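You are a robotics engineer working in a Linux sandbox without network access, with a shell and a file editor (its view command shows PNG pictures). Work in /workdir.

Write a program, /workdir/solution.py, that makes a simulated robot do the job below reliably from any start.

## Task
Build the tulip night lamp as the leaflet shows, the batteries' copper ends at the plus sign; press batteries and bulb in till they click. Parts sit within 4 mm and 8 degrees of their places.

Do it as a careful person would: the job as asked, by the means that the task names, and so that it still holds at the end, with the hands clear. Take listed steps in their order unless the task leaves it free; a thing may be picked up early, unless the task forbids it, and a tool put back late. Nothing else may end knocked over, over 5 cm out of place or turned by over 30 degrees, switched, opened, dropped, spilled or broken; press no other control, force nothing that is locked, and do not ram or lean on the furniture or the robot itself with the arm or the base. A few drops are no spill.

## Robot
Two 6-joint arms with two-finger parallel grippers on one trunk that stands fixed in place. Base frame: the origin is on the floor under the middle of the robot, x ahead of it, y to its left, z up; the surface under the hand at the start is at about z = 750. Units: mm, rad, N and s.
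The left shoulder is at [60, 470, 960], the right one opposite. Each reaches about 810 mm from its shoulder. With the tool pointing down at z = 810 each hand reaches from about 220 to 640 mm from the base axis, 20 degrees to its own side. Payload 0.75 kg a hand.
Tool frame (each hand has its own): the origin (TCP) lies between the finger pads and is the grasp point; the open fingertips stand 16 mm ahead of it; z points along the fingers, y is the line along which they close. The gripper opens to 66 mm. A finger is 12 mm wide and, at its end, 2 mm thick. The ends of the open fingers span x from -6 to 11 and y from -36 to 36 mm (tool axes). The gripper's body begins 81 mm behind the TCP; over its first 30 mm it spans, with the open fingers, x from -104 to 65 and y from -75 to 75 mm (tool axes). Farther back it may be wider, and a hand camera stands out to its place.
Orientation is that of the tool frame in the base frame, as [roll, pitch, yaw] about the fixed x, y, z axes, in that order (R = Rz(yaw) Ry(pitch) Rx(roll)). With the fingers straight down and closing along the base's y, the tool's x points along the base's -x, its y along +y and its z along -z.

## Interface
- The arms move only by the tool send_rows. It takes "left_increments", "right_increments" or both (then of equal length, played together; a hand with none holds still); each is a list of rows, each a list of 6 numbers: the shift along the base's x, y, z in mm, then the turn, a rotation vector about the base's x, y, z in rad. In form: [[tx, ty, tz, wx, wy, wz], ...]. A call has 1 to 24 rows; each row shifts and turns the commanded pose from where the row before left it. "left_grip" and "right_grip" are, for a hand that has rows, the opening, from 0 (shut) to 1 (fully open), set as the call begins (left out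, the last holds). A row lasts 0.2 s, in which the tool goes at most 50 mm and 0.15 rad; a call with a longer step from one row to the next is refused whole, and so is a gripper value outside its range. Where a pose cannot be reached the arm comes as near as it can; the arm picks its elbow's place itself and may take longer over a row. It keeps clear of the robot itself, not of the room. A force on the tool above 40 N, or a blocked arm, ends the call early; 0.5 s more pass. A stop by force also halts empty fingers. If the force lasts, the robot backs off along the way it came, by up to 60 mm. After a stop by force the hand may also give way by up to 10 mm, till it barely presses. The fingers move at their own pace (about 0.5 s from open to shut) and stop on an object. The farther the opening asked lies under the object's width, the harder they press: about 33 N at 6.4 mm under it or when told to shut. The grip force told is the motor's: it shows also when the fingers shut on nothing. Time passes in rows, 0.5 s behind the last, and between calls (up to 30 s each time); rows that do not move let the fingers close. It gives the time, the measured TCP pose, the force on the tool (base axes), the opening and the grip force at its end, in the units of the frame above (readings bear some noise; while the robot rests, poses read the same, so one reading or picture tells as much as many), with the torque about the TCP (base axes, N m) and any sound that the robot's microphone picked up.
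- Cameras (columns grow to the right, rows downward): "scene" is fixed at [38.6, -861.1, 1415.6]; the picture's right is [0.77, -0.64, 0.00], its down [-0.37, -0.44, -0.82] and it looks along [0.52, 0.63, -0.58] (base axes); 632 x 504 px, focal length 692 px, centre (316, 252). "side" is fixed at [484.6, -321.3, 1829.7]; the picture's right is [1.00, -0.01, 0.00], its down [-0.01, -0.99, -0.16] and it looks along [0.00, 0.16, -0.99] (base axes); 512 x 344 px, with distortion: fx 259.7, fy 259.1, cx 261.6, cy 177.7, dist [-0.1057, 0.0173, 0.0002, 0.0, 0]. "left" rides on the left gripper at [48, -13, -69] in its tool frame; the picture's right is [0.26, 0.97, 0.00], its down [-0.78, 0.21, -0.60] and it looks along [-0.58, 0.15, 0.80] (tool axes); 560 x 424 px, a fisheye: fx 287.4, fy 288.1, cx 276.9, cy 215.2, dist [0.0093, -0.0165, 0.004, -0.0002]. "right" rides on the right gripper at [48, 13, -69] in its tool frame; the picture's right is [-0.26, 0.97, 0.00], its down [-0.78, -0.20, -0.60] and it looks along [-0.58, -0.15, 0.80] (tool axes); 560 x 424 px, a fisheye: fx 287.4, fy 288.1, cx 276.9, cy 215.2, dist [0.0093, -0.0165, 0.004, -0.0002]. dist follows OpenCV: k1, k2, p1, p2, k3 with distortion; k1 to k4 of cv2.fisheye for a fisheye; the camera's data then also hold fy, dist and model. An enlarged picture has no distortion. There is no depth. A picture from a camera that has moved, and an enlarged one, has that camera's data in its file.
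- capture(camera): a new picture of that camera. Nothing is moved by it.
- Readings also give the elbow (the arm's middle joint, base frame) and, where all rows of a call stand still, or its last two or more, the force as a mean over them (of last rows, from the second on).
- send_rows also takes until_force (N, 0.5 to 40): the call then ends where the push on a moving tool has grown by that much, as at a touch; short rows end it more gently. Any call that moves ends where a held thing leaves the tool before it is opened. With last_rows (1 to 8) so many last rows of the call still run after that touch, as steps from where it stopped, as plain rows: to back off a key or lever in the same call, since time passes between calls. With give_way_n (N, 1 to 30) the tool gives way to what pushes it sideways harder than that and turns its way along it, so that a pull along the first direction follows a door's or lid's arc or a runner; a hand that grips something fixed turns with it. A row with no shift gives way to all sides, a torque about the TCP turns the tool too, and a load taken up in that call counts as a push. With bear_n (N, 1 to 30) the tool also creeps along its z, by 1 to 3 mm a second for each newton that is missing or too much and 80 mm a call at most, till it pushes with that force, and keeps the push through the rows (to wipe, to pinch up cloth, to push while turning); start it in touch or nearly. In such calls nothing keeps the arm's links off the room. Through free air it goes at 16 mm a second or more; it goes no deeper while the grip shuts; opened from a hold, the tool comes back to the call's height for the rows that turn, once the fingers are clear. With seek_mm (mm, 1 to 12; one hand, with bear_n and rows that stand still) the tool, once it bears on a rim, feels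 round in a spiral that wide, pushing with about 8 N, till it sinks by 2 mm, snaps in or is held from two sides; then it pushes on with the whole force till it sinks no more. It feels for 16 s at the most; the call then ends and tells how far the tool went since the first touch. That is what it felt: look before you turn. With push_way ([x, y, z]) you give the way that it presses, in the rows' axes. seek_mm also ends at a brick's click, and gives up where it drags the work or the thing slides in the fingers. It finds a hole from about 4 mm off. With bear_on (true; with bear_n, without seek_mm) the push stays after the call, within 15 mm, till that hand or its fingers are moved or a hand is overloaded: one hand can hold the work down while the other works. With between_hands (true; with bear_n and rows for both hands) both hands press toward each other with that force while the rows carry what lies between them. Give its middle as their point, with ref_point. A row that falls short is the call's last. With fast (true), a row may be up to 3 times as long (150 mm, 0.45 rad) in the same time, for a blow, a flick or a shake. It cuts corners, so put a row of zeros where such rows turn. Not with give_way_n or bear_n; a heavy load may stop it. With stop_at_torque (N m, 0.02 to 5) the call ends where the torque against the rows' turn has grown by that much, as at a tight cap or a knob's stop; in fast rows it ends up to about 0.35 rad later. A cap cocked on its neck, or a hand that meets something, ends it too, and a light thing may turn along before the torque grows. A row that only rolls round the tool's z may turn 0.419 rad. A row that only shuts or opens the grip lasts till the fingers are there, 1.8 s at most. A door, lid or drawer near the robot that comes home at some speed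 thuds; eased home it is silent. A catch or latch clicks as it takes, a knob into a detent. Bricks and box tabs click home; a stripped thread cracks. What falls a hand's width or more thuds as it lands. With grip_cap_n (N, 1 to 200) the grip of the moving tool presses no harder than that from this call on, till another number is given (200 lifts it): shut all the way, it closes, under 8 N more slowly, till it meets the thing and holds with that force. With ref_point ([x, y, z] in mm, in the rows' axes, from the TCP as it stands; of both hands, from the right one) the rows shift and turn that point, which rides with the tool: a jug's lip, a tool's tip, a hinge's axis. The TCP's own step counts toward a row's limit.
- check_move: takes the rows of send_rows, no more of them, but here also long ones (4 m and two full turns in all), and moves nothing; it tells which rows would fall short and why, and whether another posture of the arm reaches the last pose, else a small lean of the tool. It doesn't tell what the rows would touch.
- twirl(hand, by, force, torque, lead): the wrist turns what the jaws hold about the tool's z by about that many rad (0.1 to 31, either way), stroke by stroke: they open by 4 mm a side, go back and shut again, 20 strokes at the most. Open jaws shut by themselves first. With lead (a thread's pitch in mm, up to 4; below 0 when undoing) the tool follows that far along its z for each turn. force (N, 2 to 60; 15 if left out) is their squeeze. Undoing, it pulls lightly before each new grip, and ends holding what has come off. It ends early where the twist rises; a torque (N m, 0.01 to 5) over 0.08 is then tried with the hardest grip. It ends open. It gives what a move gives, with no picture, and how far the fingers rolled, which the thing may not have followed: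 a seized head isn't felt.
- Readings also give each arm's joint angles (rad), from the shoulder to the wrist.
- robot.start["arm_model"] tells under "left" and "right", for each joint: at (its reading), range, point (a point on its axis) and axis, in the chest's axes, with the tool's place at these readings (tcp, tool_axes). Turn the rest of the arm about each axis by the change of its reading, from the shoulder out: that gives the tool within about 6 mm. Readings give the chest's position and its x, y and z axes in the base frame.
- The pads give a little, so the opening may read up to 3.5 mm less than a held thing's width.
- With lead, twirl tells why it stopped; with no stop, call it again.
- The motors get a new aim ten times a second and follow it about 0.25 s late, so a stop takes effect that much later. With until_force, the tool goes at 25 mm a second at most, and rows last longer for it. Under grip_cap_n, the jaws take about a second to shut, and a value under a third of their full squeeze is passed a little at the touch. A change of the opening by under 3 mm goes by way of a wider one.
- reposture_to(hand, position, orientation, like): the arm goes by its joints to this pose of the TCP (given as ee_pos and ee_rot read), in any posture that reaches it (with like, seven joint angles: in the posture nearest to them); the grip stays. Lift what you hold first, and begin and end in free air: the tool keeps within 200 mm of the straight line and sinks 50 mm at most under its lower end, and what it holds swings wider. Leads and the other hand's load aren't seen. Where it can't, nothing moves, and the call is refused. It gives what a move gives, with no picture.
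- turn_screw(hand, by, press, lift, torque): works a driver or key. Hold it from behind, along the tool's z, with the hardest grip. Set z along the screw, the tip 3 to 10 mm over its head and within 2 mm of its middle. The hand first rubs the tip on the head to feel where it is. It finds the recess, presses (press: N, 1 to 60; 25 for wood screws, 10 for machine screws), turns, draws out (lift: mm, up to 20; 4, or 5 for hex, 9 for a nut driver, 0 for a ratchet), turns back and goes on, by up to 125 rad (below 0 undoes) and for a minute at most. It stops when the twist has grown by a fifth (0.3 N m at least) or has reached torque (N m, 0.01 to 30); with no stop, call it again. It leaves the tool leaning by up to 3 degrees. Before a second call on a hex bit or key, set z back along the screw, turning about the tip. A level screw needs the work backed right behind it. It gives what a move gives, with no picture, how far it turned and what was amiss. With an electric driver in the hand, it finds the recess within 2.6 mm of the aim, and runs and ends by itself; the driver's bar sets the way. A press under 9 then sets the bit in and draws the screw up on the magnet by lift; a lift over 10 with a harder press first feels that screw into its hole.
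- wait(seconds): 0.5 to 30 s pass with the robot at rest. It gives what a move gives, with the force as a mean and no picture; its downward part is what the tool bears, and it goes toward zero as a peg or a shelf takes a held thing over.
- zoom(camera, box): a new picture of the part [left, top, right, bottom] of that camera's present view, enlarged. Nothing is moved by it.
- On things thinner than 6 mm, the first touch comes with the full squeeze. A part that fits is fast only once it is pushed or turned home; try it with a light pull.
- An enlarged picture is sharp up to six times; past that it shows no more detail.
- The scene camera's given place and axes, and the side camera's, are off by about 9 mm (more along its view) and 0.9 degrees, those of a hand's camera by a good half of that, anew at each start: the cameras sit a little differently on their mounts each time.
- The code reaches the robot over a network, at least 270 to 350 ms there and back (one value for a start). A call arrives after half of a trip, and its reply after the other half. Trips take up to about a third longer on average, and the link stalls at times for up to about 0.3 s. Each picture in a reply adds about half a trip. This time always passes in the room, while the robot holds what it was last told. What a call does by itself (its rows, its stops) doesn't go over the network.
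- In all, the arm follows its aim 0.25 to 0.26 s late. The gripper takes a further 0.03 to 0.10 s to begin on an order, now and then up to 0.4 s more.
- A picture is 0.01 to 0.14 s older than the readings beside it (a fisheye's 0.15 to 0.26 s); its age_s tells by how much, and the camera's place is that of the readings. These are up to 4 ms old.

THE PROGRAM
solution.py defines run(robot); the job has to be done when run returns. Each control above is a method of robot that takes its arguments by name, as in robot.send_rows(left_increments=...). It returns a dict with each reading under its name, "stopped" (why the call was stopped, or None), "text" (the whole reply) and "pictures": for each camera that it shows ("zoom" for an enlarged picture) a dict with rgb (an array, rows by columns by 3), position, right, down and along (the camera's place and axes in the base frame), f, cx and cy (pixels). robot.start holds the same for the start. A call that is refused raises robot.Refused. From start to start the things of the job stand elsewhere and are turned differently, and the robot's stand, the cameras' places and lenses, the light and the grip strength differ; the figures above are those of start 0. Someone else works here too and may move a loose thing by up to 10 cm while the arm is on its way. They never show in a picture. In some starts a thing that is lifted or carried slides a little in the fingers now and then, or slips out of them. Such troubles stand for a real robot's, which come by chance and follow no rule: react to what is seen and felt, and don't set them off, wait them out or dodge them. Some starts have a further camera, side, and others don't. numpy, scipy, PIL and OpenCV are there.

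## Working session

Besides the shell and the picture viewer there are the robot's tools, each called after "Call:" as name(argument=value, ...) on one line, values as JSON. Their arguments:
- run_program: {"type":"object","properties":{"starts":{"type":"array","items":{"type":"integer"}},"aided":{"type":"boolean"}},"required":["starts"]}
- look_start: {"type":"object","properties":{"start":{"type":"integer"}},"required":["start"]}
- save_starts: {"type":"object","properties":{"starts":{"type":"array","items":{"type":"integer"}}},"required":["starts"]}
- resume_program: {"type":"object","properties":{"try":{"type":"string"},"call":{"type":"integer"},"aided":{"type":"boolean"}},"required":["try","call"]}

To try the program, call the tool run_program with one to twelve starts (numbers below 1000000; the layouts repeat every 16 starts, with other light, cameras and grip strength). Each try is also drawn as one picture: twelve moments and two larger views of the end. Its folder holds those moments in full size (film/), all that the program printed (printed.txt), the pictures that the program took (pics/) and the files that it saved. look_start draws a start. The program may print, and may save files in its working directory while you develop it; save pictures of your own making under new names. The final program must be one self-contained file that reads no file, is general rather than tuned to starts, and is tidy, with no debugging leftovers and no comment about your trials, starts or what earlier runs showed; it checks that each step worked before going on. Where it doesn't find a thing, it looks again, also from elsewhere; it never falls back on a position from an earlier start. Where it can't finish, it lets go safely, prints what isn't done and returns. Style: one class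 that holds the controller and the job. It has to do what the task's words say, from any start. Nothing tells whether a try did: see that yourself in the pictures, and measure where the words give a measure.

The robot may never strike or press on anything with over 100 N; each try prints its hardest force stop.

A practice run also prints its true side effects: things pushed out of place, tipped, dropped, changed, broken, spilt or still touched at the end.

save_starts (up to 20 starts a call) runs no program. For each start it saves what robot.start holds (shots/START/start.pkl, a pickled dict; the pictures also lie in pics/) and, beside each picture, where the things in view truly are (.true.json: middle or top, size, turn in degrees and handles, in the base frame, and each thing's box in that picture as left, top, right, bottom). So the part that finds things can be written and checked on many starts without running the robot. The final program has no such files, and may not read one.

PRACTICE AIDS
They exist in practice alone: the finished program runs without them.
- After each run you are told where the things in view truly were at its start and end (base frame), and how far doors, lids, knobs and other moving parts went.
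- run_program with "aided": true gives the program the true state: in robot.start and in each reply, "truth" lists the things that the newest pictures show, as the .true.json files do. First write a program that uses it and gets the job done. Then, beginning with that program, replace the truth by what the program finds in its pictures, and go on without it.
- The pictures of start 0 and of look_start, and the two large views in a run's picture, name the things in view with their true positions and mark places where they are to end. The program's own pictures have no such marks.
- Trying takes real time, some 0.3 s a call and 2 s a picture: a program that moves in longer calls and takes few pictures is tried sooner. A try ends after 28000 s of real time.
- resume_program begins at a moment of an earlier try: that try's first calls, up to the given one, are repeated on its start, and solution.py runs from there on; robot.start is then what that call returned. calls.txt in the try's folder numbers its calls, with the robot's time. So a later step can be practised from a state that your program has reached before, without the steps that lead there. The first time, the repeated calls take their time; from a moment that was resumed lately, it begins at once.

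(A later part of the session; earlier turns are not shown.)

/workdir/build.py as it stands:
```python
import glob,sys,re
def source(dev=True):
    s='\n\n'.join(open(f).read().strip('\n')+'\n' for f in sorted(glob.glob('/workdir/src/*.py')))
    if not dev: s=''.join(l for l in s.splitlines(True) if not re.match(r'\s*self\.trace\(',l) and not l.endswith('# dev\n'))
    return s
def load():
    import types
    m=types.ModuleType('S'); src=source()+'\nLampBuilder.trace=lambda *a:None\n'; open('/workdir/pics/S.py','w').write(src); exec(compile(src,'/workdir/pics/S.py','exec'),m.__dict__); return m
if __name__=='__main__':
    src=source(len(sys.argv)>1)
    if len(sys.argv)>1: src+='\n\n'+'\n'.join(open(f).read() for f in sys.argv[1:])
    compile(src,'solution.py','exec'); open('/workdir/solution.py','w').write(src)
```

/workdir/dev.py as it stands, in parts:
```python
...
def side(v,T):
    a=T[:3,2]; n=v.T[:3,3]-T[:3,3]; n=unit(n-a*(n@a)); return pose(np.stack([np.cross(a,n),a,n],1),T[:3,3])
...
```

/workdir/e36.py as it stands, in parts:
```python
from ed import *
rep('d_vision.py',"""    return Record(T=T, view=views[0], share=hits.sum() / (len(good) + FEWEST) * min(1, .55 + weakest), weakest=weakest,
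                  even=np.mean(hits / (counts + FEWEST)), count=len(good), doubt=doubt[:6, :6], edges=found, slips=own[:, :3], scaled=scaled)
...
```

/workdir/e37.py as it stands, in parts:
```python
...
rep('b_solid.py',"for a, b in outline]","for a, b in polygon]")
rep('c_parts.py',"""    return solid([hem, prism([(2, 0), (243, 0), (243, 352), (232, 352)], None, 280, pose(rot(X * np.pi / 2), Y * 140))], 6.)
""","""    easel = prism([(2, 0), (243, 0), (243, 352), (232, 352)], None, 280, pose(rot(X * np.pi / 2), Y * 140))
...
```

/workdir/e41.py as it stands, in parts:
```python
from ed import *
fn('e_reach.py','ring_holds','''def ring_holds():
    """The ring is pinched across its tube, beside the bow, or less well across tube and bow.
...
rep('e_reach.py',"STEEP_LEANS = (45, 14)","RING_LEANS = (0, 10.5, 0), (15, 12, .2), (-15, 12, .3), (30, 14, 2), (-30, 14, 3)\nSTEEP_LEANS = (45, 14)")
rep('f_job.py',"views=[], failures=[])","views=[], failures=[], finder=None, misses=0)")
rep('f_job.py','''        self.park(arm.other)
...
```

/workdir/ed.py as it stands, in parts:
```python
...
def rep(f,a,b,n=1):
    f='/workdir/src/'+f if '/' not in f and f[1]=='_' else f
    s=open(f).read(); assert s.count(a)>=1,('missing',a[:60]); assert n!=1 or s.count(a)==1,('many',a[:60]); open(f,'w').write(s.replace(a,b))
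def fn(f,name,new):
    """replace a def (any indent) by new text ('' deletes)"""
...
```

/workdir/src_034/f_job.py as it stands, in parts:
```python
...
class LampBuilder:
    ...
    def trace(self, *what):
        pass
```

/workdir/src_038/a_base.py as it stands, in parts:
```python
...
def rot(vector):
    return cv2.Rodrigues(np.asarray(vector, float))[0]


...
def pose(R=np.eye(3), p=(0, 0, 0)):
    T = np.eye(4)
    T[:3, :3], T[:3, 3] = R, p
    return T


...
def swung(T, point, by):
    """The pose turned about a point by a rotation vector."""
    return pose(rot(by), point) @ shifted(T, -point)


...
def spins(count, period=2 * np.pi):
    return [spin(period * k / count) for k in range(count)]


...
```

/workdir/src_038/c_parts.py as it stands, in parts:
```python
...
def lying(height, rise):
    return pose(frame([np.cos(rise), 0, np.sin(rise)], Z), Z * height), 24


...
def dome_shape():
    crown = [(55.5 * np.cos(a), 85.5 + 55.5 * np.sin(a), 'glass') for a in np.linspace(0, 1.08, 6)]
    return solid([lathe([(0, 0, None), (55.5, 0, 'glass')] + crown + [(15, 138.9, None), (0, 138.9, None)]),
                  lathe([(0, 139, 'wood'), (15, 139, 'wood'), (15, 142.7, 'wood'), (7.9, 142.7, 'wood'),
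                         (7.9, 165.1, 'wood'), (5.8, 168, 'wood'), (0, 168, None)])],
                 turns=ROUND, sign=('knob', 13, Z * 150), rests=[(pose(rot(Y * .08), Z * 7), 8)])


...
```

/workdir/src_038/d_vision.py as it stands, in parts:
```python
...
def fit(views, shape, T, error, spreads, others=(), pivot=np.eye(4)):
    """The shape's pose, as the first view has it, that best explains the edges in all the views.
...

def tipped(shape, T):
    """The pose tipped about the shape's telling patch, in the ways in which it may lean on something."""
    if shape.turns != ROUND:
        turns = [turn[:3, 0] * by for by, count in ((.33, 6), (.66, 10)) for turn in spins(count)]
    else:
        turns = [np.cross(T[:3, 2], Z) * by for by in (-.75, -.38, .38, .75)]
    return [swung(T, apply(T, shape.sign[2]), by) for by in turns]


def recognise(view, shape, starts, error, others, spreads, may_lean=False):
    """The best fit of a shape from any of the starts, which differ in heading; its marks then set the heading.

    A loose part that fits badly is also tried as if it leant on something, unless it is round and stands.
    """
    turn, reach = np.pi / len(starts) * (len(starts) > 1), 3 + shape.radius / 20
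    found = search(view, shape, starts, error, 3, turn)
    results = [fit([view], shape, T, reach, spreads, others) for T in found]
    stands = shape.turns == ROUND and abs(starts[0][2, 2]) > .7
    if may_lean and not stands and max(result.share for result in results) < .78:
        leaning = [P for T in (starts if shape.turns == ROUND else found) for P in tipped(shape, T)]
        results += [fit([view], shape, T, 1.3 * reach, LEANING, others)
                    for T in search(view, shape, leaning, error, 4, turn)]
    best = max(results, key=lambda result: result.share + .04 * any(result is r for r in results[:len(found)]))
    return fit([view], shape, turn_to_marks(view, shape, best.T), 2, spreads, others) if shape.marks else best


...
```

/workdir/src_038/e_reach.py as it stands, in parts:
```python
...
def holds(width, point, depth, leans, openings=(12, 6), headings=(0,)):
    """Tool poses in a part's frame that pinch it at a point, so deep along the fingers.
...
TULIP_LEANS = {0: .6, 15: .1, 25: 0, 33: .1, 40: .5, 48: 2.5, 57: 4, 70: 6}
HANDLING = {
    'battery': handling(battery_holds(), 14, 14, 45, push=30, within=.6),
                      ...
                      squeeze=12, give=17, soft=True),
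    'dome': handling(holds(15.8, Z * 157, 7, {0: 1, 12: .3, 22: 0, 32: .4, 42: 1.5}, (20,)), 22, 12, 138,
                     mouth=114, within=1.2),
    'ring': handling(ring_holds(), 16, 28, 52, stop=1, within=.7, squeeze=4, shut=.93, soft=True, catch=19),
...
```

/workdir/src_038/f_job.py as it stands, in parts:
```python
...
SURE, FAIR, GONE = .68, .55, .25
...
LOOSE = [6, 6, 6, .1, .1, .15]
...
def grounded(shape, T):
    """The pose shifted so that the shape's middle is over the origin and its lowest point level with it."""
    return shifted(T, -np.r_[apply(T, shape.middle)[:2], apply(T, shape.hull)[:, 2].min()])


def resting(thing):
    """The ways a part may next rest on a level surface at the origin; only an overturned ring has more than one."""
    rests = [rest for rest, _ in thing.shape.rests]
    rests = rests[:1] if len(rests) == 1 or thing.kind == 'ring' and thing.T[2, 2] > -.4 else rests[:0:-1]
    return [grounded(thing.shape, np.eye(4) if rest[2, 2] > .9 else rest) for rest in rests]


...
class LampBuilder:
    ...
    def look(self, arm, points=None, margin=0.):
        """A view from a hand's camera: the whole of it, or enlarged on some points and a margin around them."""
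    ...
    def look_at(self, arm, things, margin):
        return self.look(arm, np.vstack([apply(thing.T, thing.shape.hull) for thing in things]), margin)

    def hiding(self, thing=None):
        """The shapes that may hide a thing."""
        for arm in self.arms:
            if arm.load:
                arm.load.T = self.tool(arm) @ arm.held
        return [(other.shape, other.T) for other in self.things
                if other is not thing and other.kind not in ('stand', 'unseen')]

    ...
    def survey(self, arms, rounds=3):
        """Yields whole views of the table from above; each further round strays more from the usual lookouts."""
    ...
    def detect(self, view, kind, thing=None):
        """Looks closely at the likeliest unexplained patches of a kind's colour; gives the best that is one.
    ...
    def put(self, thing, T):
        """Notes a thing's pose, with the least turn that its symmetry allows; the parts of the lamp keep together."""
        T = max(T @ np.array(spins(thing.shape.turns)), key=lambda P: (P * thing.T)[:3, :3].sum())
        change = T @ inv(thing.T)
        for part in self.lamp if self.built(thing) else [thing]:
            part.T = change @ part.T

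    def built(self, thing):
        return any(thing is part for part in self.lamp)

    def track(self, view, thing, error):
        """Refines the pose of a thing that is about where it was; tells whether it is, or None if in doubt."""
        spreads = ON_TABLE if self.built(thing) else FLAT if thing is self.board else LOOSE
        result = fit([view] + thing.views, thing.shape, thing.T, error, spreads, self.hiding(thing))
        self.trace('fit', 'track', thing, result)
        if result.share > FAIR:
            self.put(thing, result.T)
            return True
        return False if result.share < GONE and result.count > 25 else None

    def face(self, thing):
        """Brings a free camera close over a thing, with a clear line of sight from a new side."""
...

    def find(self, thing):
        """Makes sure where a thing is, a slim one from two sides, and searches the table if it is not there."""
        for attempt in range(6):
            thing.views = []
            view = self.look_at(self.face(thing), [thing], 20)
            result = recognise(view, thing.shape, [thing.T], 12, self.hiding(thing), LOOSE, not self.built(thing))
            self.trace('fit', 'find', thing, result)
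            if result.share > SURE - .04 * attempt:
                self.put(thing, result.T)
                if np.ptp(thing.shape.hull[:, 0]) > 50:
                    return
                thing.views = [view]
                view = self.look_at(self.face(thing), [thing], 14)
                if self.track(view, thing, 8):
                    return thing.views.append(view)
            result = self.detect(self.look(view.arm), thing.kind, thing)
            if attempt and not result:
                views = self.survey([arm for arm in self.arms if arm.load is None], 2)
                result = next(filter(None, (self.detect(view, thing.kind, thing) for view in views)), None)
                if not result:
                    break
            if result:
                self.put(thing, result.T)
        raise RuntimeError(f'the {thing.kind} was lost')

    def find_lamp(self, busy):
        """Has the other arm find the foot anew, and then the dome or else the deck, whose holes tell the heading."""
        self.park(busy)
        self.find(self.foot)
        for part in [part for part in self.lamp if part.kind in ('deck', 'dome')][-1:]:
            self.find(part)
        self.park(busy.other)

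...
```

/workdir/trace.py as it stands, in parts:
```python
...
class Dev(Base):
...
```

View /workdir/pics/t218.png

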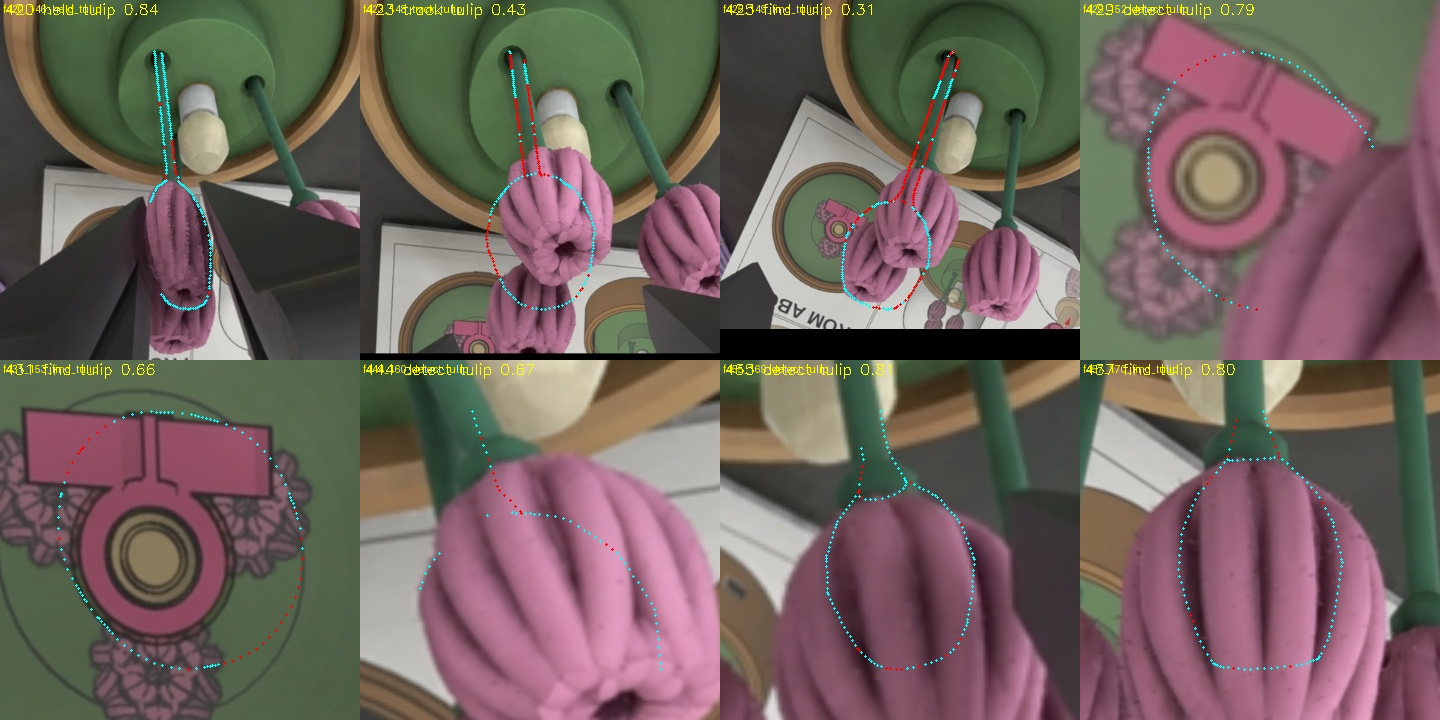

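View /workdir/runs/038_start209/film.png

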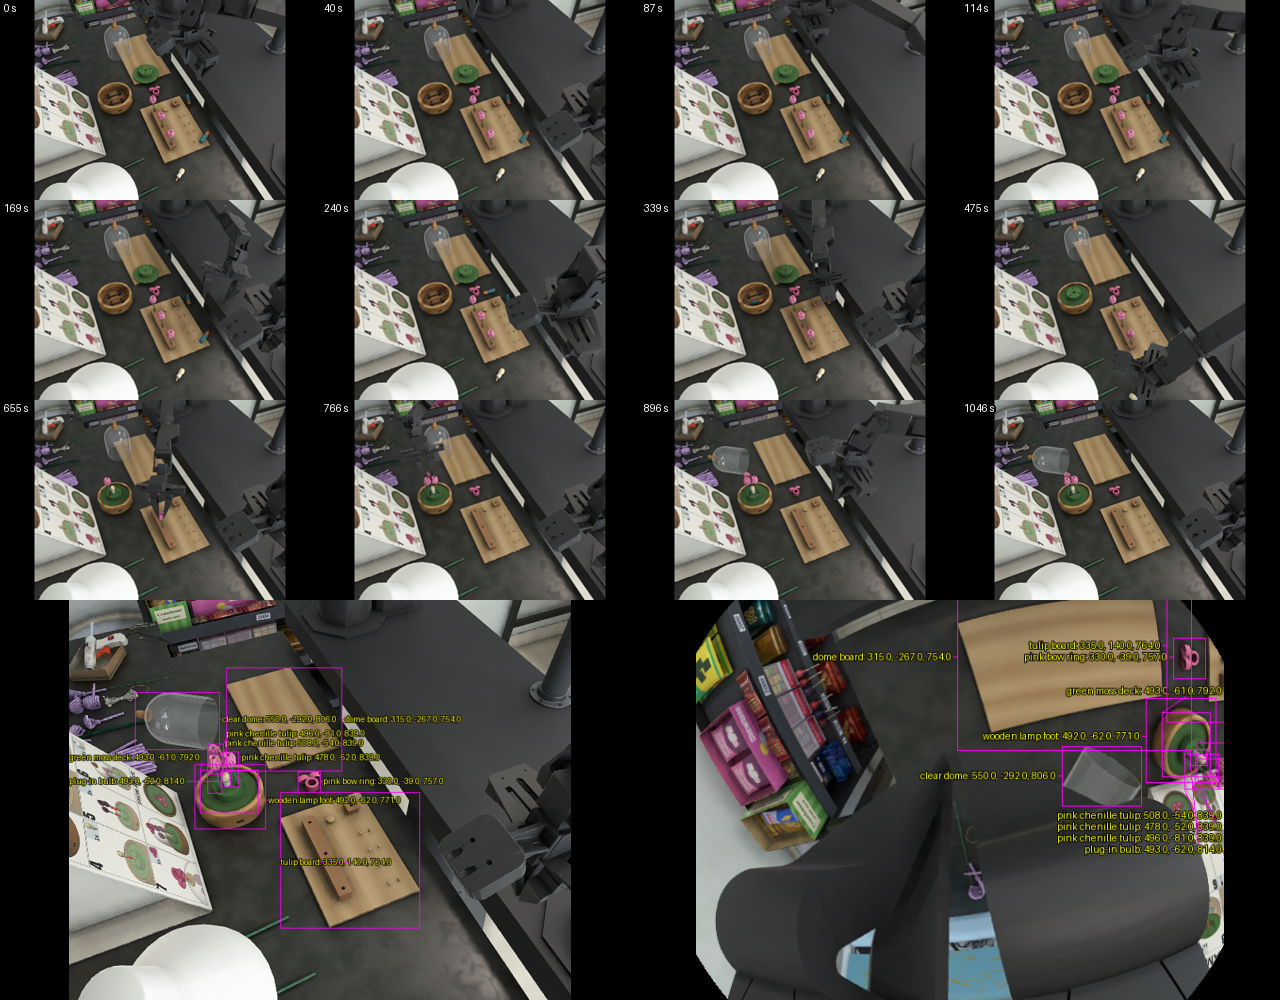

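```bash
cd /workdir && cat > e42.py <<'E'
from ed import *
rep('c_parts.py',"""sign=('knob', 13, Z * 150), rests=[(pose(rot(Y * .08), Z * 7), 8)])""","""sign=('knob', 13, Z * 150), rests=[(pose(rot(Y * .08), Z * 7), 8), lying(58, 0)])""")
rep('e_reach.py',"""holds(15.8, Z * 157, 7, {0: 1, 12: .3, 22: 0, 32: .4, 42: 1.5}, (20,)), 22, 12, 138,
                     mouth=114, within=1.2),""","""holds(15.8, Z * 157, 7, DOME_LEANS, (20,)), 22, 12, 138, mouth=114, within=1.2),""")
rep('e_reach.py',"HANDLING = {","DOME_LEANS = {0: 1, 12: .3, 22: 0, 32: .4, 42: 1.5, 60: 10, 75: 11, 90: 12, -45: 9, -60: 9, -75: 9, -92: 9}\nHANDLING = {")
fn('f_job.py','resting','''def resting(thing):
    """The ways a part may next rest on a level surface at the origin; only an overturned ring has more than one."""
    rests = [rest for rest, _ in thing.shape.rests]
    rests = rests[:0:-1] if thing.kind == 'tulip' or thing.kind == 'ring' and thing.T[2, 2] < -.4 else rests[:1]
    return [grounded(thing.shape, np.eye(4) if rest[2, 2] > .9 else rest) for rest in rests]
''')
rep('d_vision.py','''def tipped(shape, T):''','''def swayed(T):
    """A standing part's pose, and the ways in which it may lean in its hole."""
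    return [T] + [swung(T, T[:3, 3], .06 * turn[:3, 0]) for turn in spins(6)]


def tipped(shape, T):''')
rep('d_vision.py','''is also tried as if it leant on something, unless it is round and stands.''','''is also tried as if it leant on something or, if it is round and stands, in a hole.''')
rep('d_vision.py','''    if may_lean and not stands and max(result.share for result in results) < .78:
''','''    poor = may_lean and max(result.share for result in results) < .78
    if poor and stands and len(starts) == 1:
        results += [fit([view], shape, T, reach, spreads, others) for T in swayed(starts[0])]
    if poor and not stands:
''')
rep('f_job.py','''        result = fit([view] + thing.views, thing.shape, thing.T, error, spreads, self.hiding(thing))
''','''        fits = (fit([view] + thing.views, thing.shape, T, error, spreads, self.hiding(thing)) for T in swayed(thing.T))
        result = next(fits)
        if thing.kind == 'tulip' and result.share < .78:
            result = max([result, *fits], key=lambda r: r.share)
''')
fn('f_job.py','find','''    def find(self, thing):
        """Makes sure where a thing is, a slim one from two sides, and searches the table if it is not there.

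        After a doubtful first look, it looks at the same place from another side.
        """
        thing.views, searched = [], False
        for attempt in range(7):
            view = self.look_at(self.face(thing), [thing], 20)
            thing.views = [view]
            result = recognise(view, thing.shape, [thing.T], 12, self.hiding(thing), LOOSE, not self.built(thing))
            self.trace('fit', 'find', thing, result)
            if result.share > SURE - .035 * attempt:
                self.put(thing, result.T)
                if np.ptp(thing.shape.hull[:, 0]) > 50:
                    return thing.views.clear()
                view = self.look_at(self.face(thing), [thing], 14)
                if self.track(view, thing, 8):
                    return thing.views.append(view)
            elif attempt == 0 and result.share > GONE:
                continue
            result = self.detect(self.look(view.arm), thing.kind, thing)
            if searched and not result:
                views = self.survey([arm for arm in self.arms if arm.load is None], 2)
                result = next(filter(None, (self.detect(view, thing.kind, thing) for view in views)), None)
                if not result:
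                    break
            if result:
                self.put(thing, result.T)
                thing.views = []
            searched = True
        raise RuntimeError(f'the {thing.kind} was lost')
''')
E
python3 e42.py && python3 build.py && python3 lint.py; grep -n "def builder" -A25 dev.py; ls runs/038_start218/pics | sed -n 1,12p; cat runs/038_start218/pics/$(ls runs/038_start218/pics | grep zoom.json | head -1); cat > x_res.py <<'E'

_restore0 = Dev.restore
def _restore(s):
    global RESUME
    RESUME = '/workdir/runs/038_start209/state_375.pkl'
    _restore0(s)
Dev.restore = _restore
E
ls runs/038_start209/state*
```

```text
big fit 42
undefined run trouble
1957 lines
46:def builder(start):
47-    return LampBuilder(Fake(pickle.load(open(f'shots/{start}/start.pkl','rb'))))
48-def review(b,hand,p):
49-    arm=b.arms[hand]; arm.q=inverse(hand,camera_of(p)@inv(arm.mount))
50-    class R:
51-        def zoom(s,**k): return dict(pictures=dict(zoom=p))
52-        def capture(s,**k): return dict(pictures={hand:p})
53-    b.robot=R(); return b.look(hand) if 'model' in p else b.look(hand,np.zeros(3),10)
54-def show(v,shape,T,k=1,crop=None,others=()):
55-    f=fit([v],shape,T,FINEST,[1e-3]*3+[1e-5]*3,others=others); return draw(v,f.edges[0],T,k,crop)
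56-def rect(v,T,xr,yr,k=10,grid=5):
57-    xs=np.arange(xr[0],xr[1],1/k); ys=np.arange(yr[1],yr[0],-1/k)
58-    uv=pixels_of(v,apply(T,np.stack(np.broadcast_arrays(xs[None],ys[:,None],0.),-1))).astype(np.float32)
59-    im=(255*(np.clip(cv2.remap(v.tone,uv[...,0],uv[...,1],cv2.INTER_CUBIC),0,255)/255.)**.8).astype(np.uint8)
60-    for x in range(int(np.ceil(xr[0]/grid))*grid,int(xr[1]),grid):
61-        for y in range(int(np.ceil(yr[0]/grid))*grid,int(yr[1]),grid):
62-            cv2.drawMarker(im,(int(round((x-xr[0])*k)),int(round((yr[1]-y)*k))),(0,255,255) if x%(2*grid)==0 and y%(2*grid)==0 else (0,100,255),cv2.MARKER_CROSS,5,1)
63-        if x%(2*grid)==0: cv2.putText(im,str(x),(int((x-xr[0])*k)-6,10),0,0.4,(255,255,0))
64-    for y in range(int(np.ceil(yr[0]/2/grid))*2*grid,int(yr[1]),2*grid): cv2.putText(im,str(y),(0,int((yr[1]-y)*k)+3),0,0.4,(255,255,0))
65-    return im
66-def side(v,T):
67-    a=T[:3,2]; n=v.T[:3,3]-T[:3,3]; n=unit(n-a*(n@a)); return pose(np.stack([np.cross(a,n),a,n],1),T[:3,3])
68-def drawfit(r,i,size=400):
69-    v,e=r.scaled[i],r.edges[i]
70-    return draw(v,e,shifted(r.T,r.slips[i]),max(1,int(900/v.tone.shape[0])),size) if e is not None else np.zeros((size,size,3),np.uint8)
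71-def tune(make,par,free,cases,spreads,rounds=3,error=1.5,play=.7):
000_left.json
000_left.png
000_right.json
000_right.png
000_scene.json
000_scene.png
000_side.json
000_side.png
004_right.json
004_right.png
005_zoom.json
005_zoom.png
{"position": [259.8, -136.4, 1144.1], "right": [0.0709, 0.9975, -0.0005], "down": [0.8034, -0.0567, 0.5928], "along": [0.5913, -0.0425, -0.8054], "f": 1120.5, "cx": -238.0, "cy": 594.7, "age_s": 0.194}runs/038_start209/state_071.pkl
runs/038_start209/state_142.pkl
runs/038_start209/state_189.pkl
runs/038_start209/state_216.pkl
runs/038_start209/state_253.pkl
runs/038_start209/state_293.pkl
runs/038_start209/state_333.pkl
runs/038_start209/state_375.pkl
```

```bash
cd /workdir && python3 lint.py; wc -l src/*.py; time python3 scene.py 0 1 6 10 14 2>&1 | tail -60
```

```text
big fit 42
undefined run trouble
1957 lines
   163 src/a_base.py
   134 src/b_solid.py
   140 src/c_parts.py
   319 src/d_vision.py
   183 src/e_reach.py
  1020 src/f_job.py
    11 src/g_run.py
  1970 total
0: bat l7.9/-75* bat r1.7/75 dec r0.1/12 bul r0.6/55 tul r3.9/48 tul r0.1/33 tul r0.4/33 dom r0.5/32 rin r102.5/30*(g47 s0.7 dome -20.8 r14) 3s
1: bat l5.8/90* bat l7.8/-90* dec r0.2/12 bul l4.4/75 tul l3.9/48 tul r1.1/40 tul r0.3/33 dom r0.9/32 rin r6.8/-0* 3s
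6: bat l10.1/90*(g26 s0.0) bat r17.6/-45*(g53 s1.8) dec r0.1/12 bul r6.5/75 tul r0.8/40 tul r0.1/25 tul r0.1/25 dom r0.5/32 rin r3.0/-15 7s
10: bat l24.8/-135*(g26 s2.2) bat r1.7/90 dec r0.2/12 bul r0.9/55 tul r0.7/40 tul r0.2/33 tul r0.1/25 dom r0.4/32 rin l7.4/15* 2s
14: bat l5.9/90* bat r1.4/-75 dec r0.2/12 bul r0.8/55 tul l4.0/48 tul l1.2/40 tul r0.9/40 dom r0.8/32 rin l16.0/30*(g47 s1.7) 2s
real	0m18.139s
user	0m17.888s
sys	0m0.284s
```

```bash
cd /workdir && cat e42.py; cat x_res.py; cat trace.py
```

```text
from ed import *
rep('c_parts.py',"""sign=('knob', 13, Z * 150), rests=[(pose(rot(Y * .08), Z * 7), 8)])""","""sign=('knob', 13, Z * 150), rests=[(pose(rot(Y * .08), Z * 7), 8), lying(58, 0)])""")
rep('e_reach.py',"""holds(15.8, Z * 157, 7, {0: 1, 12: .3, 22: 0, 32: .4, 42: 1.5}, (20,)), 22, 12, 138,
                     mouth=114, within=1.2),""","""holds(15.8, Z * 157, 7, DOME_LEANS, (20,)), 22, 12, 138, mouth=114, within=1.2),""")
rep('e_reach.py',"HANDLING = {","DOME_LEANS = {0: 1, 12: .3, 22: 0, 32: .4, 42: 1.5, 60: 10, 75: 11, 90: 12, -45: 9, -60: 9, -75: 9, -92: 9}\nHANDLING = {")
fn('f_job.py','resting','''def resting(thing):
    """The ways a part may next rest on a level surface at the origin; only an overturned ring has more than one."""
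    rests = [rest for rest, _ in thing.shape.rests]
    rests = rests[:0:-1] if thing.kind == 'tulip' or thing.kind == 'ring' and thing.T[2, 2] < -.4 else rests[:1]
    return [grounded(thing.shape, np.eye(4) if rest[2, 2] > .9 else rest) for rest in rests]
''')
rep('d_vision.py','''def tipped(shape, T):''','''def swayed(T):
    """A standing part's pose, and the ways in which it may lean in its hole."""
    return [T] + [swung(T, T[:3, 3], .06 * turn[:3, 0]) for turn in spins(6)]


def tipped(shape, T):''')
rep('d_vision.py','''is also tried as if it leant on something, unless it is round and stands.''','''is also tried as if it leant on something or, if it is round and stands, in a hole.''')
rep('d_vision.py','''    if may_lean and not stands and max(result.share for result in results) < .78:
''','''    poor = may_lean and max(result.share for result in results) < .78
    if poor and stands and len(starts) == 1:
        results += [fit([view], shape, T, reach, spreads, others) for T in swayed(starts[0])]
    if poor and not stands:
''')
rep('f_job.py','''        result = fit([view] + thing.views, thing.shape, thing.T, error, spreads, self.hiding(thing))
''','''        fits = (fit([view] + thing.views, thing.shape, T, error, spreads, self.hiding(thing)) for T in swayed(thing.T))
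        result = next(fits)
        if thing.kind == 'tulip' and result.share < .78:
            result = max([result, *fits], key=lambda r: r.share)
''')
fn('f_job.py','find','''    def find(self, thing):
        """Makes sure where a thing is, a slim one from two sides, and searches the table if it is not there.

        After a doubtful first look, it looks at the same place from another side.
        """
        thing.views, searched = [], False
        for attempt in range(7):
            view = self.look_at(self.face(thing), [thing], 20)
            thing.views = [view]
            result = recognise(view, thing.shape, [thing.T], 12, self.hiding(thing), LOOSE, not self.built(thing))
            self.trace('fit', 'find', thing, result)
            if result.share > SURE - .035 * attempt:
                self.put(thing, result.T)
                if np.ptp(thing.shape.hull[:, 0]) > 50:
                    return thing.views.clear()
                view = self.look_at(self.face(thing), [thing], 14)
                if self.track(view, thing, 8):
                    return thing.views.append(view)
            elif attempt == 0 and result.share > GONE:
                continue
            result = self.detect(self.look(view.arm), thing.kind, thing)
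            if searched and not result:
                views = self.survey([arm for arm in self.arms if arm.load is None], 2)
                result = next(filter(None, (self.detect(view, thing.kind, thing) for view in views)), None)
                if not result:
                    break
            if result:
                self.put(thing, result.T)
                thing.views = []
            searched = True
        raise RuntimeError(f'the {thing.kind} was lost')
''')

_restore0 = Dev.restore
def _restore(s):
    global RESUME
    RESUME = '/workdir/runs/038_start209/state_375.pkl'
    _restore0(s)
Dev.restore = _restore
import pickle, time, traceback
np.set_printoptions(precision=1,suppress=True,linewidth=200,legacy='1.25')
KIND={'wooden lamp foot':'foot','green moss deck':'deck','pink chenille tulip':'tulip','clear dome':'dome','pink bow ring':'ring','teal battery':'battery','plug-in bulb':'bulb','tulip board':'board'}
LOG=open('log.txt','w'); MAXFINDS=10; MAXSURVEY=45
DEG=np.array([1,1,1,57.3,57.3,57.3])
class Spy:
    def __init__(s,robot): s.r=robot; s.start=robot.start; s.Refused=robot.Refused; s.n=0; s.truth=robot.start.get('truth',[]); s.clock=0
    def __getattr__(s,k):
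        def call(**a):
            r=getattr(s.r,k)(**a); s.n+=1; s.clock=r.get('clock',s.clock)
            if r.get('pictures') and 'truth' in r: s.truth=r['truth']
            return r
        return call
def drawn(r,i=0,size=360):
    v,e=r.scaled[i],r.edges[i]; k=max(1,int(900/v.tone.shape[0]))
    im=cv2.resize((255*(np.clip(v.tone,0,255)/255)**.8).astype(np.uint8),None,fx=k,fy=k,interpolation=cv2.INTER_CUBIC)
    if e is None: return cv2.resize(im,(size,size))
    uv=pixels_of(v,apply(shifted(r.T,r.slips[i]),e.points))
    c=((uv.min(0)+uv.max(0))/2*k); q=max(np.ptp(uv,axis=0).max()*k*.7,30); z=size/2/q
    im=cv2.warpAffine(im,np.array([[z,0,size/2-c[0]*z],[0,z,size/2-c[1]*z]]),(size,size),flags=cv2.INTER_LINEAR)
    for p,g in zip(uv,e.good): cv2.circle(im,tuple(int(round(x)) for x in (((p+.5)*k-.5)-c)*z+size/2),1,(0,255,255) if g else (255,0,0),-1)
    return im
Base=LampBuilder
class Dev(Base):
    def __init__(s,robot):
        s.spy=Spy(robot); global RESUME; RESUME=None
        if robot.start['clock']>1:
            import glob
            q=np.r_[joints_read('right',robot.start),joints_read('left',robot.start)]
            c=[(np.abs(np.concatenate([a['q'] for a in pickle.load(open(f,'rb'))['arms']])-q).max(),-int(f.split('/')[3][:3]),f) for f in glob.glob('/workdir/runs/*/state_*.pkl') if int(f.split('/')[3][:3])>=15]
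            RESUME=min(c,key=lambda x:(round(x[0],3),x[1]))[2]; print(RESUME,min(c)[0],file=LOG)
        if RESUME: s.spy.start=dict(robot.start,pictures=pickle.load(open('/workdir/shots/0/start.pkl','rb'))['pictures'])
        s.views=[]; s.k=0; Base.__init__(s,s.spy); Dev.me=s
    def say(s,*a): print('[%d %.0fs]'%(s.spy.n,s.spy.clock),*a,flush=True,file=LOG)
    def versus(s,kind,T):
        c=apply(T,SHAPES[kind].middle); t=[t for t in s.spy.truth if KIND.get(t['name'])==kind.replace('lamp','foot')]
        if not t: return ''
        t=min(t,key=lambda t:np.linalg.norm(t['centre']-c)); return 'vs %s'%(c-t['centre'])
    def save(s,tag,r):
        s.k+=1; im=drawn(r); cv2.putText(im,'%d %s %.2f'%(s.spy.n,tag,r.share),(4,14),0,.5,(255,255,0)); cv2.imwrite('f%03d_%03d_%s.jpg'%(s.spy.n,s.k,tag.replace(' ','_')),im[...,::-1])
    def trace(s,tag,*a):
        if tag=='send':
            arm,rows=a; r=s.reply; rest=r['text']
            snd=[l for l in rest.split('\n') if 'heard' in l.lower()]
            if r['stopped'] or snd: s.say('  !',arm.name,str(r['stopped'])[:90],r.get('heard'),'F',np.array(r[arm.name+'_force']))
            if getattr(s,'loud',0): s.say('    mv',arm.name[0],np.sum(rows,0)*DEG,'->',s.tool(arm)[:3,3],'F',np.array(r[arm.name+'_force']),'gap %.1f'%arm.gap,'g%.1f'%r[arm.name+'_grip_force'])
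        elif tag=='look':
            v=a[0]; s.views.append(dict(n=s.spy.n,hand=v.arm.name,q=v.q,T=v.T,gap=v.arm.gap,error=v.arm.error,truth=s.spy.truth,things=[(t.kind,t.T) for t in s.things],held=[(a.name,a.held) for a in s.arms if a.load]))
        elif tag=='fit':
            why,t,r=a; s.say('fit',why,t.kind,'%.2f'%r.share,'moved',step_between(t.T,r.T)*DEG,s.versus(t.kind,r.T)); s.save(why+' '+t.kind,r)
        elif tag=='tip':
            if norm(a[0])>1.5: s.say(tag,a[0])
        elif tag=='landmark': s.say(tag,a[0],[('%.2f'%r.share,r.T[:3,3]) for r,v in a[1]])
        elif tag=='candidates':
            s.say(tag,a[0],[('%.2f'%r.share,apply(r.T,SHAPES[a[0]].middle)) for r in a[1]])
            for r in a[1][:STOCK.get(a[0],1)+1]: s.save('cand '+a[0],r)
        elif tag=='plan':
            t,p=a; s.say('plan',t.kind,t.T[:3,3],p.arm.name,'cost %.1f'%p.cost,'final' if p.final else 'via %s'%p.goal[:3,3],'lean %.0f'%np.degrees(np.arctan2(-p.hold.T[2,0],-p.hold.T[2,2])),'gap %.0f'%p.gap)
        else: s.say(tag,*[round(float(x),2) if isinstance(x,(float,np.floating)) else x for x in a])
    def take_stock(s):
        if RESUME: return s.restore()
        Base.take_stock(s)
        for a in s.arms: s.say(a.name,a.error*([57.3]*6+[1]*3+[57.3]*3+[1]*3))
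        s.say('things',' '.join('%s%s'%(t.kind,t.T[:3,3].round()) for t in s.things)); s.say('cpu',time.process_time())
    def sink(s,*a):
        s.left=Base.sink(s,*a); return s.left
    def pick(s,*a):
        s.loud=1; r=Base.pick(s,*a); s.loud=0; s.say('picked',r); return r
    def place(s,*a):
        s.loud=1; r=Base.place(s,*a); s.loud=0; s.say('placed',r); return r
    def install(s,t,*a):
        done=[d for d in getattr(s,'done',[]) if d.kind==t.kind]
        if done:
            s.done=[d for d in s.done if d is not done[0]]; s.lamp.append(done[0]); return
        s.dump(); s.finds=0; s.say('=== install',t.kind)
        return Base.install(s,t,*a)
    def find(s,t):
        s.finds=getattr(s,'finds',0)+1
        if s.finds>MAXFINDS: raise Exception('dev abort')
        return Base.find(s,t)
    def survey(s,*a):
        for v in Base.survey(s,*a):
            s.surveys=getattr(s,'surveys',0)+1
            if s.surveys>MAXSURVEY: raise Exception('dev abort')
            yield v
    def undone(s):
        traceback.print_exc(file=LOG); return Base.undone(s)
    def set_right(s,*a):
        s.loud=1; s.say('square up'); r=Base.set_right(s,*a); s.loud=0; return r
    def dump(s):
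        pickle.dump(dict(arms=[{k:v for k,v in vars(a).items() if k not in('other','load')} for a in s.arms],rng=s.random,things=[(t.kind,t.T,([i for i,p in enumerate(s.lamp) if t is p]+[0])[0]) for t in s.things]),open('state_%03d.pkl'%s.spy.n,'wb'))
    def restore(s):
        st=pickle.load(open(RESUME,'rb')); s.spy.n=int(RESUME[-7:-4]); s.random=st['rng']
        for a,d in zip(s.arms,st['arms']): vars(a).update(d)
        s.read(s.spy.start); s.things=[new_thing(k,T) for k,T,_ in st['things']]; s.foot=(s.of_kind('foot')+s.of_kind('lamp'))[0]; s.board=s.of_kind('board')[0]; s.lamp=[s.foot]; s.floor=TABLE+12
        s.foot.kind,s.foot.shape='foot',SHAPES['foot']
        s.done=[t for i,t in sorted(((x[2],t) for x,t in zip(st['things'],s.things) if x[2]),key=lambda p:p[0])]
LampBuilder=Dev
plain=run
def run(robot):
    try: plain(robot)
    except Exception: print(traceback.format_exc()[-60:]); traceback.print_exc(file=LOG)
    Dev.me.say('end cpu',time.process_time()); pickle.dump(Dev.me.views,open('views.pkl','wb'))
```

```bash
cd /workdir && cat dev.py; ls runs/038_start218/pics | tail -70 | head -50; grep -n "^\[42[0-9]" runs/038_start218/log.txt
```

```text
import build, pickle, numpy as np, cv2, time, sys
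from PIL import Image
S=build.load(); globals().update({k:v for k,v in S.__dict__.items() if not k.startswith('__')})
np.set_printoptions(precision=2,suppress=True,linewidth=200,legacy='1.25')
def mkview(p,mask=None,T=None):
    m=np.zeros(p['rgb'].shape[:2],np.float32) if mask is None else mask.astype(np.float32)
    return Record(lens=lens_of(p),T=camera_of(p) if T is None else T,tone=cv2.GaussianBlur(p['rgb'].astype(np.float32),(0,0),.6),mask=m,rgb=p['rgb'])
def draw(v,edges,T=None,k=1,crop=None):
    im=cv2.resize((255*(np.clip(v.tone,0,255)/255)**.8).astype(np.uint8),None,fx=k,fy=k,interpolation=cv2.INTER_CUBIC)
    if edges is None: return im
    uv=pixels_of(v,apply(T,edges.points))
    for p,g in zip(uv,edges.good): cv2.circle(im,tuple(int(round(x)) for x in (p+.5)*k-.5),1,(0,255,255) if g else (255,0,0),-1)
    if crop:
        c=((uv.min(0)+uv.max(0))/2*k); r=max(np.ptp(uv,axis=0).max()*k*.6,30)
        im=cv2.warpAffine(im,np.array([[crop/2/r,0,crop/2-c[0]*crop/2/r],[0,crop/2/r,crop/2-c[1]*crop/2/r]]),(crop,crop),flags=cv2.INTER_AREA)
    return im
def sheet(ims,cols,name='pics/m.png'):
    h=max(i.shape[0] for i in ims); w=max(i.shape[1] for i in ims); M=np.zeros(((len(ims)+cols-1)//cols*h,cols*w,3),np.uint8)
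    for k,i in enumerate(ims): M[k//cols*h:k//cols*h+i.shape[0],k%cols*w:k%cols*w+i.shape[1]]=i
    Image.fromarray(M).save(name)
def tune(make,par,free,cases,spreads,rounds=3,reaches=(3,2,2),minshare=.6):
    """cases: list of [views,T]; refines parameters of make(**par)"""
    from scipy.spatial import cKDTree
    for it in range(rounds):
        shape=make(**par); alts=[make(**{**par,k:par[k]+.02}) for k in free]; H=np.eye(len(free))*.5; b=np.zeros(len(free)); sh=[]
        for c in cases:
            f=fit(c[0],shape,c[1],reaches,spreads); c[1]=f.T; sh.append(f.share)
            Hc=np.zeros((6+len(free),)*2); bc=np.zeros(6+len(free)); Hc[:6,:6]=np.diag(1/np.array(spreads,float)**2)
            for v,e,s in zip(c[0],f.edges,f.shares):
                if e is None or s<minshare: continue
                r,J=misfit(v,e,f.T); eye=apply(inv(f.T),v.T[:3,3]); cols=[]
                for a in alts:
                    P=outline(a,eye)[0]; d,i=cKDTree(P).query(e.points); cols.append(((P[i]-e.points)*J[:,:3]).sum(1)/.02*(d<.1))
                J=np.c_[J,np.array(cols).T]; w=np.minimum(3*e.worth,1)/(1+r**2)**2; Hc+=J.T@(J*w[:,None]); bc+=J.T@(w*r)
            g=Hc[6:,:6]@np.linalg.inv(Hc[:6,:6]); H+=Hc[6:,6:]-g@Hc[:6,6:]; b+=bc[6:]-g@bc[:6]
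        x=np.linalg.solve(H,b)
        for k,d in zip(free,x): par[k]=round(par[k]+float(np.clip(d,-1,1)),2)
        print('share %.2f'%np.mean(sh),{k:par[k] for k in free})
    return par

import json,glob
def loadpic(f):
    p=json.load(open(f[:-4]+'.json')); p['rgb']=np.array(Image.open(f).convert('RGB')); return p
class Fake:
    def __init__(s,start): s.start=start
def builder(start):
    return LampBuilder(Fake(pickle.load(open(f'shots/{start}/start.pkl','rb'))))
def review(b,hand,p):
    arm=b.arms[hand]; arm.q=inverse(hand,camera_of(p)@inv(arm.mount))
    class R:
        def zoom(s,**k): return dict(pictures=dict(zoom=p))
        def capture(s,**k): return dict(pictures={hand:p})
    b.robot=R(); return b.look(hand) if 'model' in p else b.look(hand,np.zeros(3),10)
def show(v,shape,T,k=1,crop=None,others=()):
    f=fit([v],shape,T,FINEST,[1e-3]*3+[1e-5]*3,others=others); return draw(v,f.edges[0],T,k,crop)
def rect(v,T,xr,yr,k=10,grid=5):
    xs=np.arange(xr[0],xr[1],1/k); ys=np.arange(yr[1],yr[0],-1/k)
    uv=pixels_of(v,apply(T,np.stack(np.broadcast_arrays(xs[None],ys[:,None],0.),-1))).astype(np.float32)
    im=(255*(np.clip(cv2.remap(v.tone,uv[...,0],uv[...,1],cv2.INTER_CUBIC),0,255)/255.)**.8).astype(np.uint8)
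    for x in range(int(np.ceil(xr[0]/grid))*grid,int(xr[1]),grid):
        for y in range(int(np.ceil(yr[0]/grid))*grid,int(yr[1]),grid):
            cv2.drawMarker(im,(int(round((x-xr[0])*k)),int(round((yr[1]-y)*k))),(0,255,255) if x%(2*grid)==0 and y%(2*grid)==0 else (0,100,255),cv2.MARKER_CROSS,5,1)
        if x%(2*grid)==0: cv2.putText(im,str(x),(int((x-xr[0])*k)-6,10),0,0.4,(255,255,0))
    for y in range(int(np.ceil(yr[0]/2/grid))*2*grid,int(yr[1]),2*grid): cv2.putText(im,str(y),(0,int((yr[1]-y)*k)+3),0,0.4,(255,255,0))
    return im
def side(v,T):
    a=T[:3,2]; n=v.T[:3,3]-T[:3,3]; n=unit(n-a*(n@a)); return pose(np.stack([np.cross(a,n),a,n],1),T[:3,3])
def drawfit(r,i,size=400):
    v,e=r.scaled[i],r.edges[i]
    return draw(v,e,shifted(r.T,r.slips[i]),max(1,int(900/v.tone.shape[0])),size) if e is not None else np.zeros((size,size,3),np.uint8)
def tune(make,par,free,cases,spreads,rounds=3,error=1.5,play=.7):
    from scipy.spatial import cKDTree
    for it in range(rounds):
        shape=make(**par); alts=[make(**{**par,k:par[k]+.02}) for k in free]; n=len(free); H=np.eye(n)*2.; b=np.zeros(n); sh=[]
        for c in cases:
            f=fit(c[0],shape,c[1],error,spreads,play=play); c[1]=f.T; sh+=f.shares; m=len(c[0])
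            Hc=np.zeros((n+6+3*m,)*2); bc=np.zeros(n+6+3*m); Hc[n:n+6,n:n+6]=np.diag(1/np.array(spreads,float)**2); Hc[n+6:,n+6:]=np.eye(3*m)/play**2*10
            for i,(v,e) in enumerate(zip(f.scaled,f.edges)):
                if e is None or f.shares[i]<.3: continue
                T=shifted(f.T,f.slips[i]); r,J=misfit(v,e,T); eye=apply(inv(T),v.T[:3,3]); A=np.zeros((len(r),n+6+3*m))
                for j,a in enumerate(alts):
                    P=outline(a,eye)[0]; d,k=cKDTree(P).query(e.points); A[:,j]=((P[k]-e.points)*J[:,:3]).sum(1)/.02*(d<.1)
                A[:,n:n+6]=J; A[:,n+6+3*i:n+9+3*i]=J[:,:3]; bc[n+6+3*i:n+9+3*i]-=f.T[:3,:3].T@f.slips[i]/play**2*10
                w=np.minimum(3*e.worth,1)/(1+(r/2.5)**2)**2; Hc+=A.T@(A*w[:,None]); bc+=A.T@(w*r)
            g=Hc[:n,n:]@np.linalg.inv(Hc[n:,n:]); H+=Hc[:n,:n]-g@Hc[n:,:n]; b+=bc[:n]-g@bc[n:]
        for k,d in zip(free,np.linalg.solve(H,b)): par[k]=round(par[k]+float(np.clip(d,-1,1)),2)
    print(np.round(sh,2),{k:par[k] for k in free})
    return par

def runview(run,n,S=None):
    """the view of look call n in a traced run"""
    V=pickle.load(open(f'runs/{run}/views.pkl','rb')); i=[k for k,v in enumerate(V) if v['n']==n][0]; r=V[i]
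    f=[f for f in sorted(glob.glob(f'runs/{run}/pics/*.png')) if '/000_' not in f][i-len(V)]; p=loadpic(f); p0=loadpic(sorted(glob.glob(f'runs/*_start{run.split("start")[1]}/pics/000_{r["hand"]}.png'))[-1])
    v=Record(lens=lens_of(p),T=r['T'],tints={},tone=cv2.GaussianBlur(p['rgb']*colour_gains(p0['rgb']),(0,0),.6),rec=r,arm=sys.intern(r['hand']),q=r['q'],rgb=p['rgb'],whole='model' in p)
    tool=forward(SHOULDERS[r['hand']]+r['error'][12:],r['q']+r['error'][:6]); v.tool=tool
    m=finger_mask(lens_of(p0),inv(tool)@v.T,r['gap'],p0['rgb'].shape[:2])
    if not v.whole:
        grid=np.stack(np.meshgrid(np.arange(560),np.arange(560)),-1); m=sample(m,project(lens_of(p0),rays_of(v,grid)@v.T[:3,:3]))
    v.mask=m; return v
503_zoom.json
503_zoom.png
504_zoom.json
504_zoom.png
505_zoom.json
505_zoom.png
506_zoom.json
506_zoom.png
507_zoom.json
507_zoom.png
509_zoom.json
509_zoom.png
512_zoom.json
512_zoom.png
513_right.json
513_right.png
514_zoom.json
514_zoom.png
515_zoom.json
515_zoom.png
516_zoom.json
516_zoom.png
517_zoom.json
517_zoom.png
518_zoom.json
518_zoom.png
520_zoom.json
520_zoom.png
523_zoom.json
523_zoom.png
524_right.json
524_right.png
525_zoom.json
525_zoom.png
526_zoom.json
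526_zoom.png
528_right.json
528_right.png
529_zoom.json
529_zoom.png
530_zoom.json
530_zoom.png
531_zoom.json
531_zoom.png
533_right.json
533_right.png
534_zoom.json
534_zoom.png
535_zoom.json
535_zoom.png
467:[420 827s] fit track deck 0.84 moved [ 0.  -0.1  0.  -0.1  0.1 -0. ] vs [2.4 2.7 1.2]
468:[420 827s] fit held tulip 0.84 moved [-1.9 -0.4 -0.1 -0.3  1.1  0.2] vs [ 1.8  1.1 -1.5]
469:[420 827s] seated True 2.87 0.59 False
470:[421 830s]     mv r [0. 0. 0. 0. 0. 0.] -> [ 571.2 -241.1  880.4] F [1.5 1.2 2.4] gap 36.3 g0.0
471:[422 833s]     mv r [ 3.1  2.3 72.4  1.1 -1.8  0.1] -> [ 569.8 -239.5  926.5] F [-0.8 -0.1 -3.6] gap 36.3 g0.2
472:[422 833s] placed True
473:[423 833s] fit track deck 0.80 moved [-0.2  0.1 -0.2 -0.   0.  -0.2] vs [2.2 2.8 1. ]
474:[423 833s] fit track tulip 0.43 moved [ 0.2  1.1 -0.  -1.7  1.3 -0. ] vs [5.2 2.  0.6]
475:[423 833s] checked None 0.0 0.0
476:[425 838s] fit find tulip 0.31 moved [-0.6  2.1 13.7  0.2 -0.8  0. ] vs [ 2.5  1.2 14.3]
477:[427 838s] fit detect tulip 0.22 moved [ 7.2  7.4 -7.6  0.1  0.4 -0. ] vs [ 91.6 104.5 -37.1]
478:[428 838s] fit detect tulip 0.47 moved [-9.9 -7.   7.4  0.9 -0.1 -0. ] vs [111.5 166.8 -22.1]
479:[429 838s] fit detect tulip 0.79 moved [ 177.6   54.8    2.8   -0.     0.  -149.9] vs [124.5  14.7 -24.4]
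```

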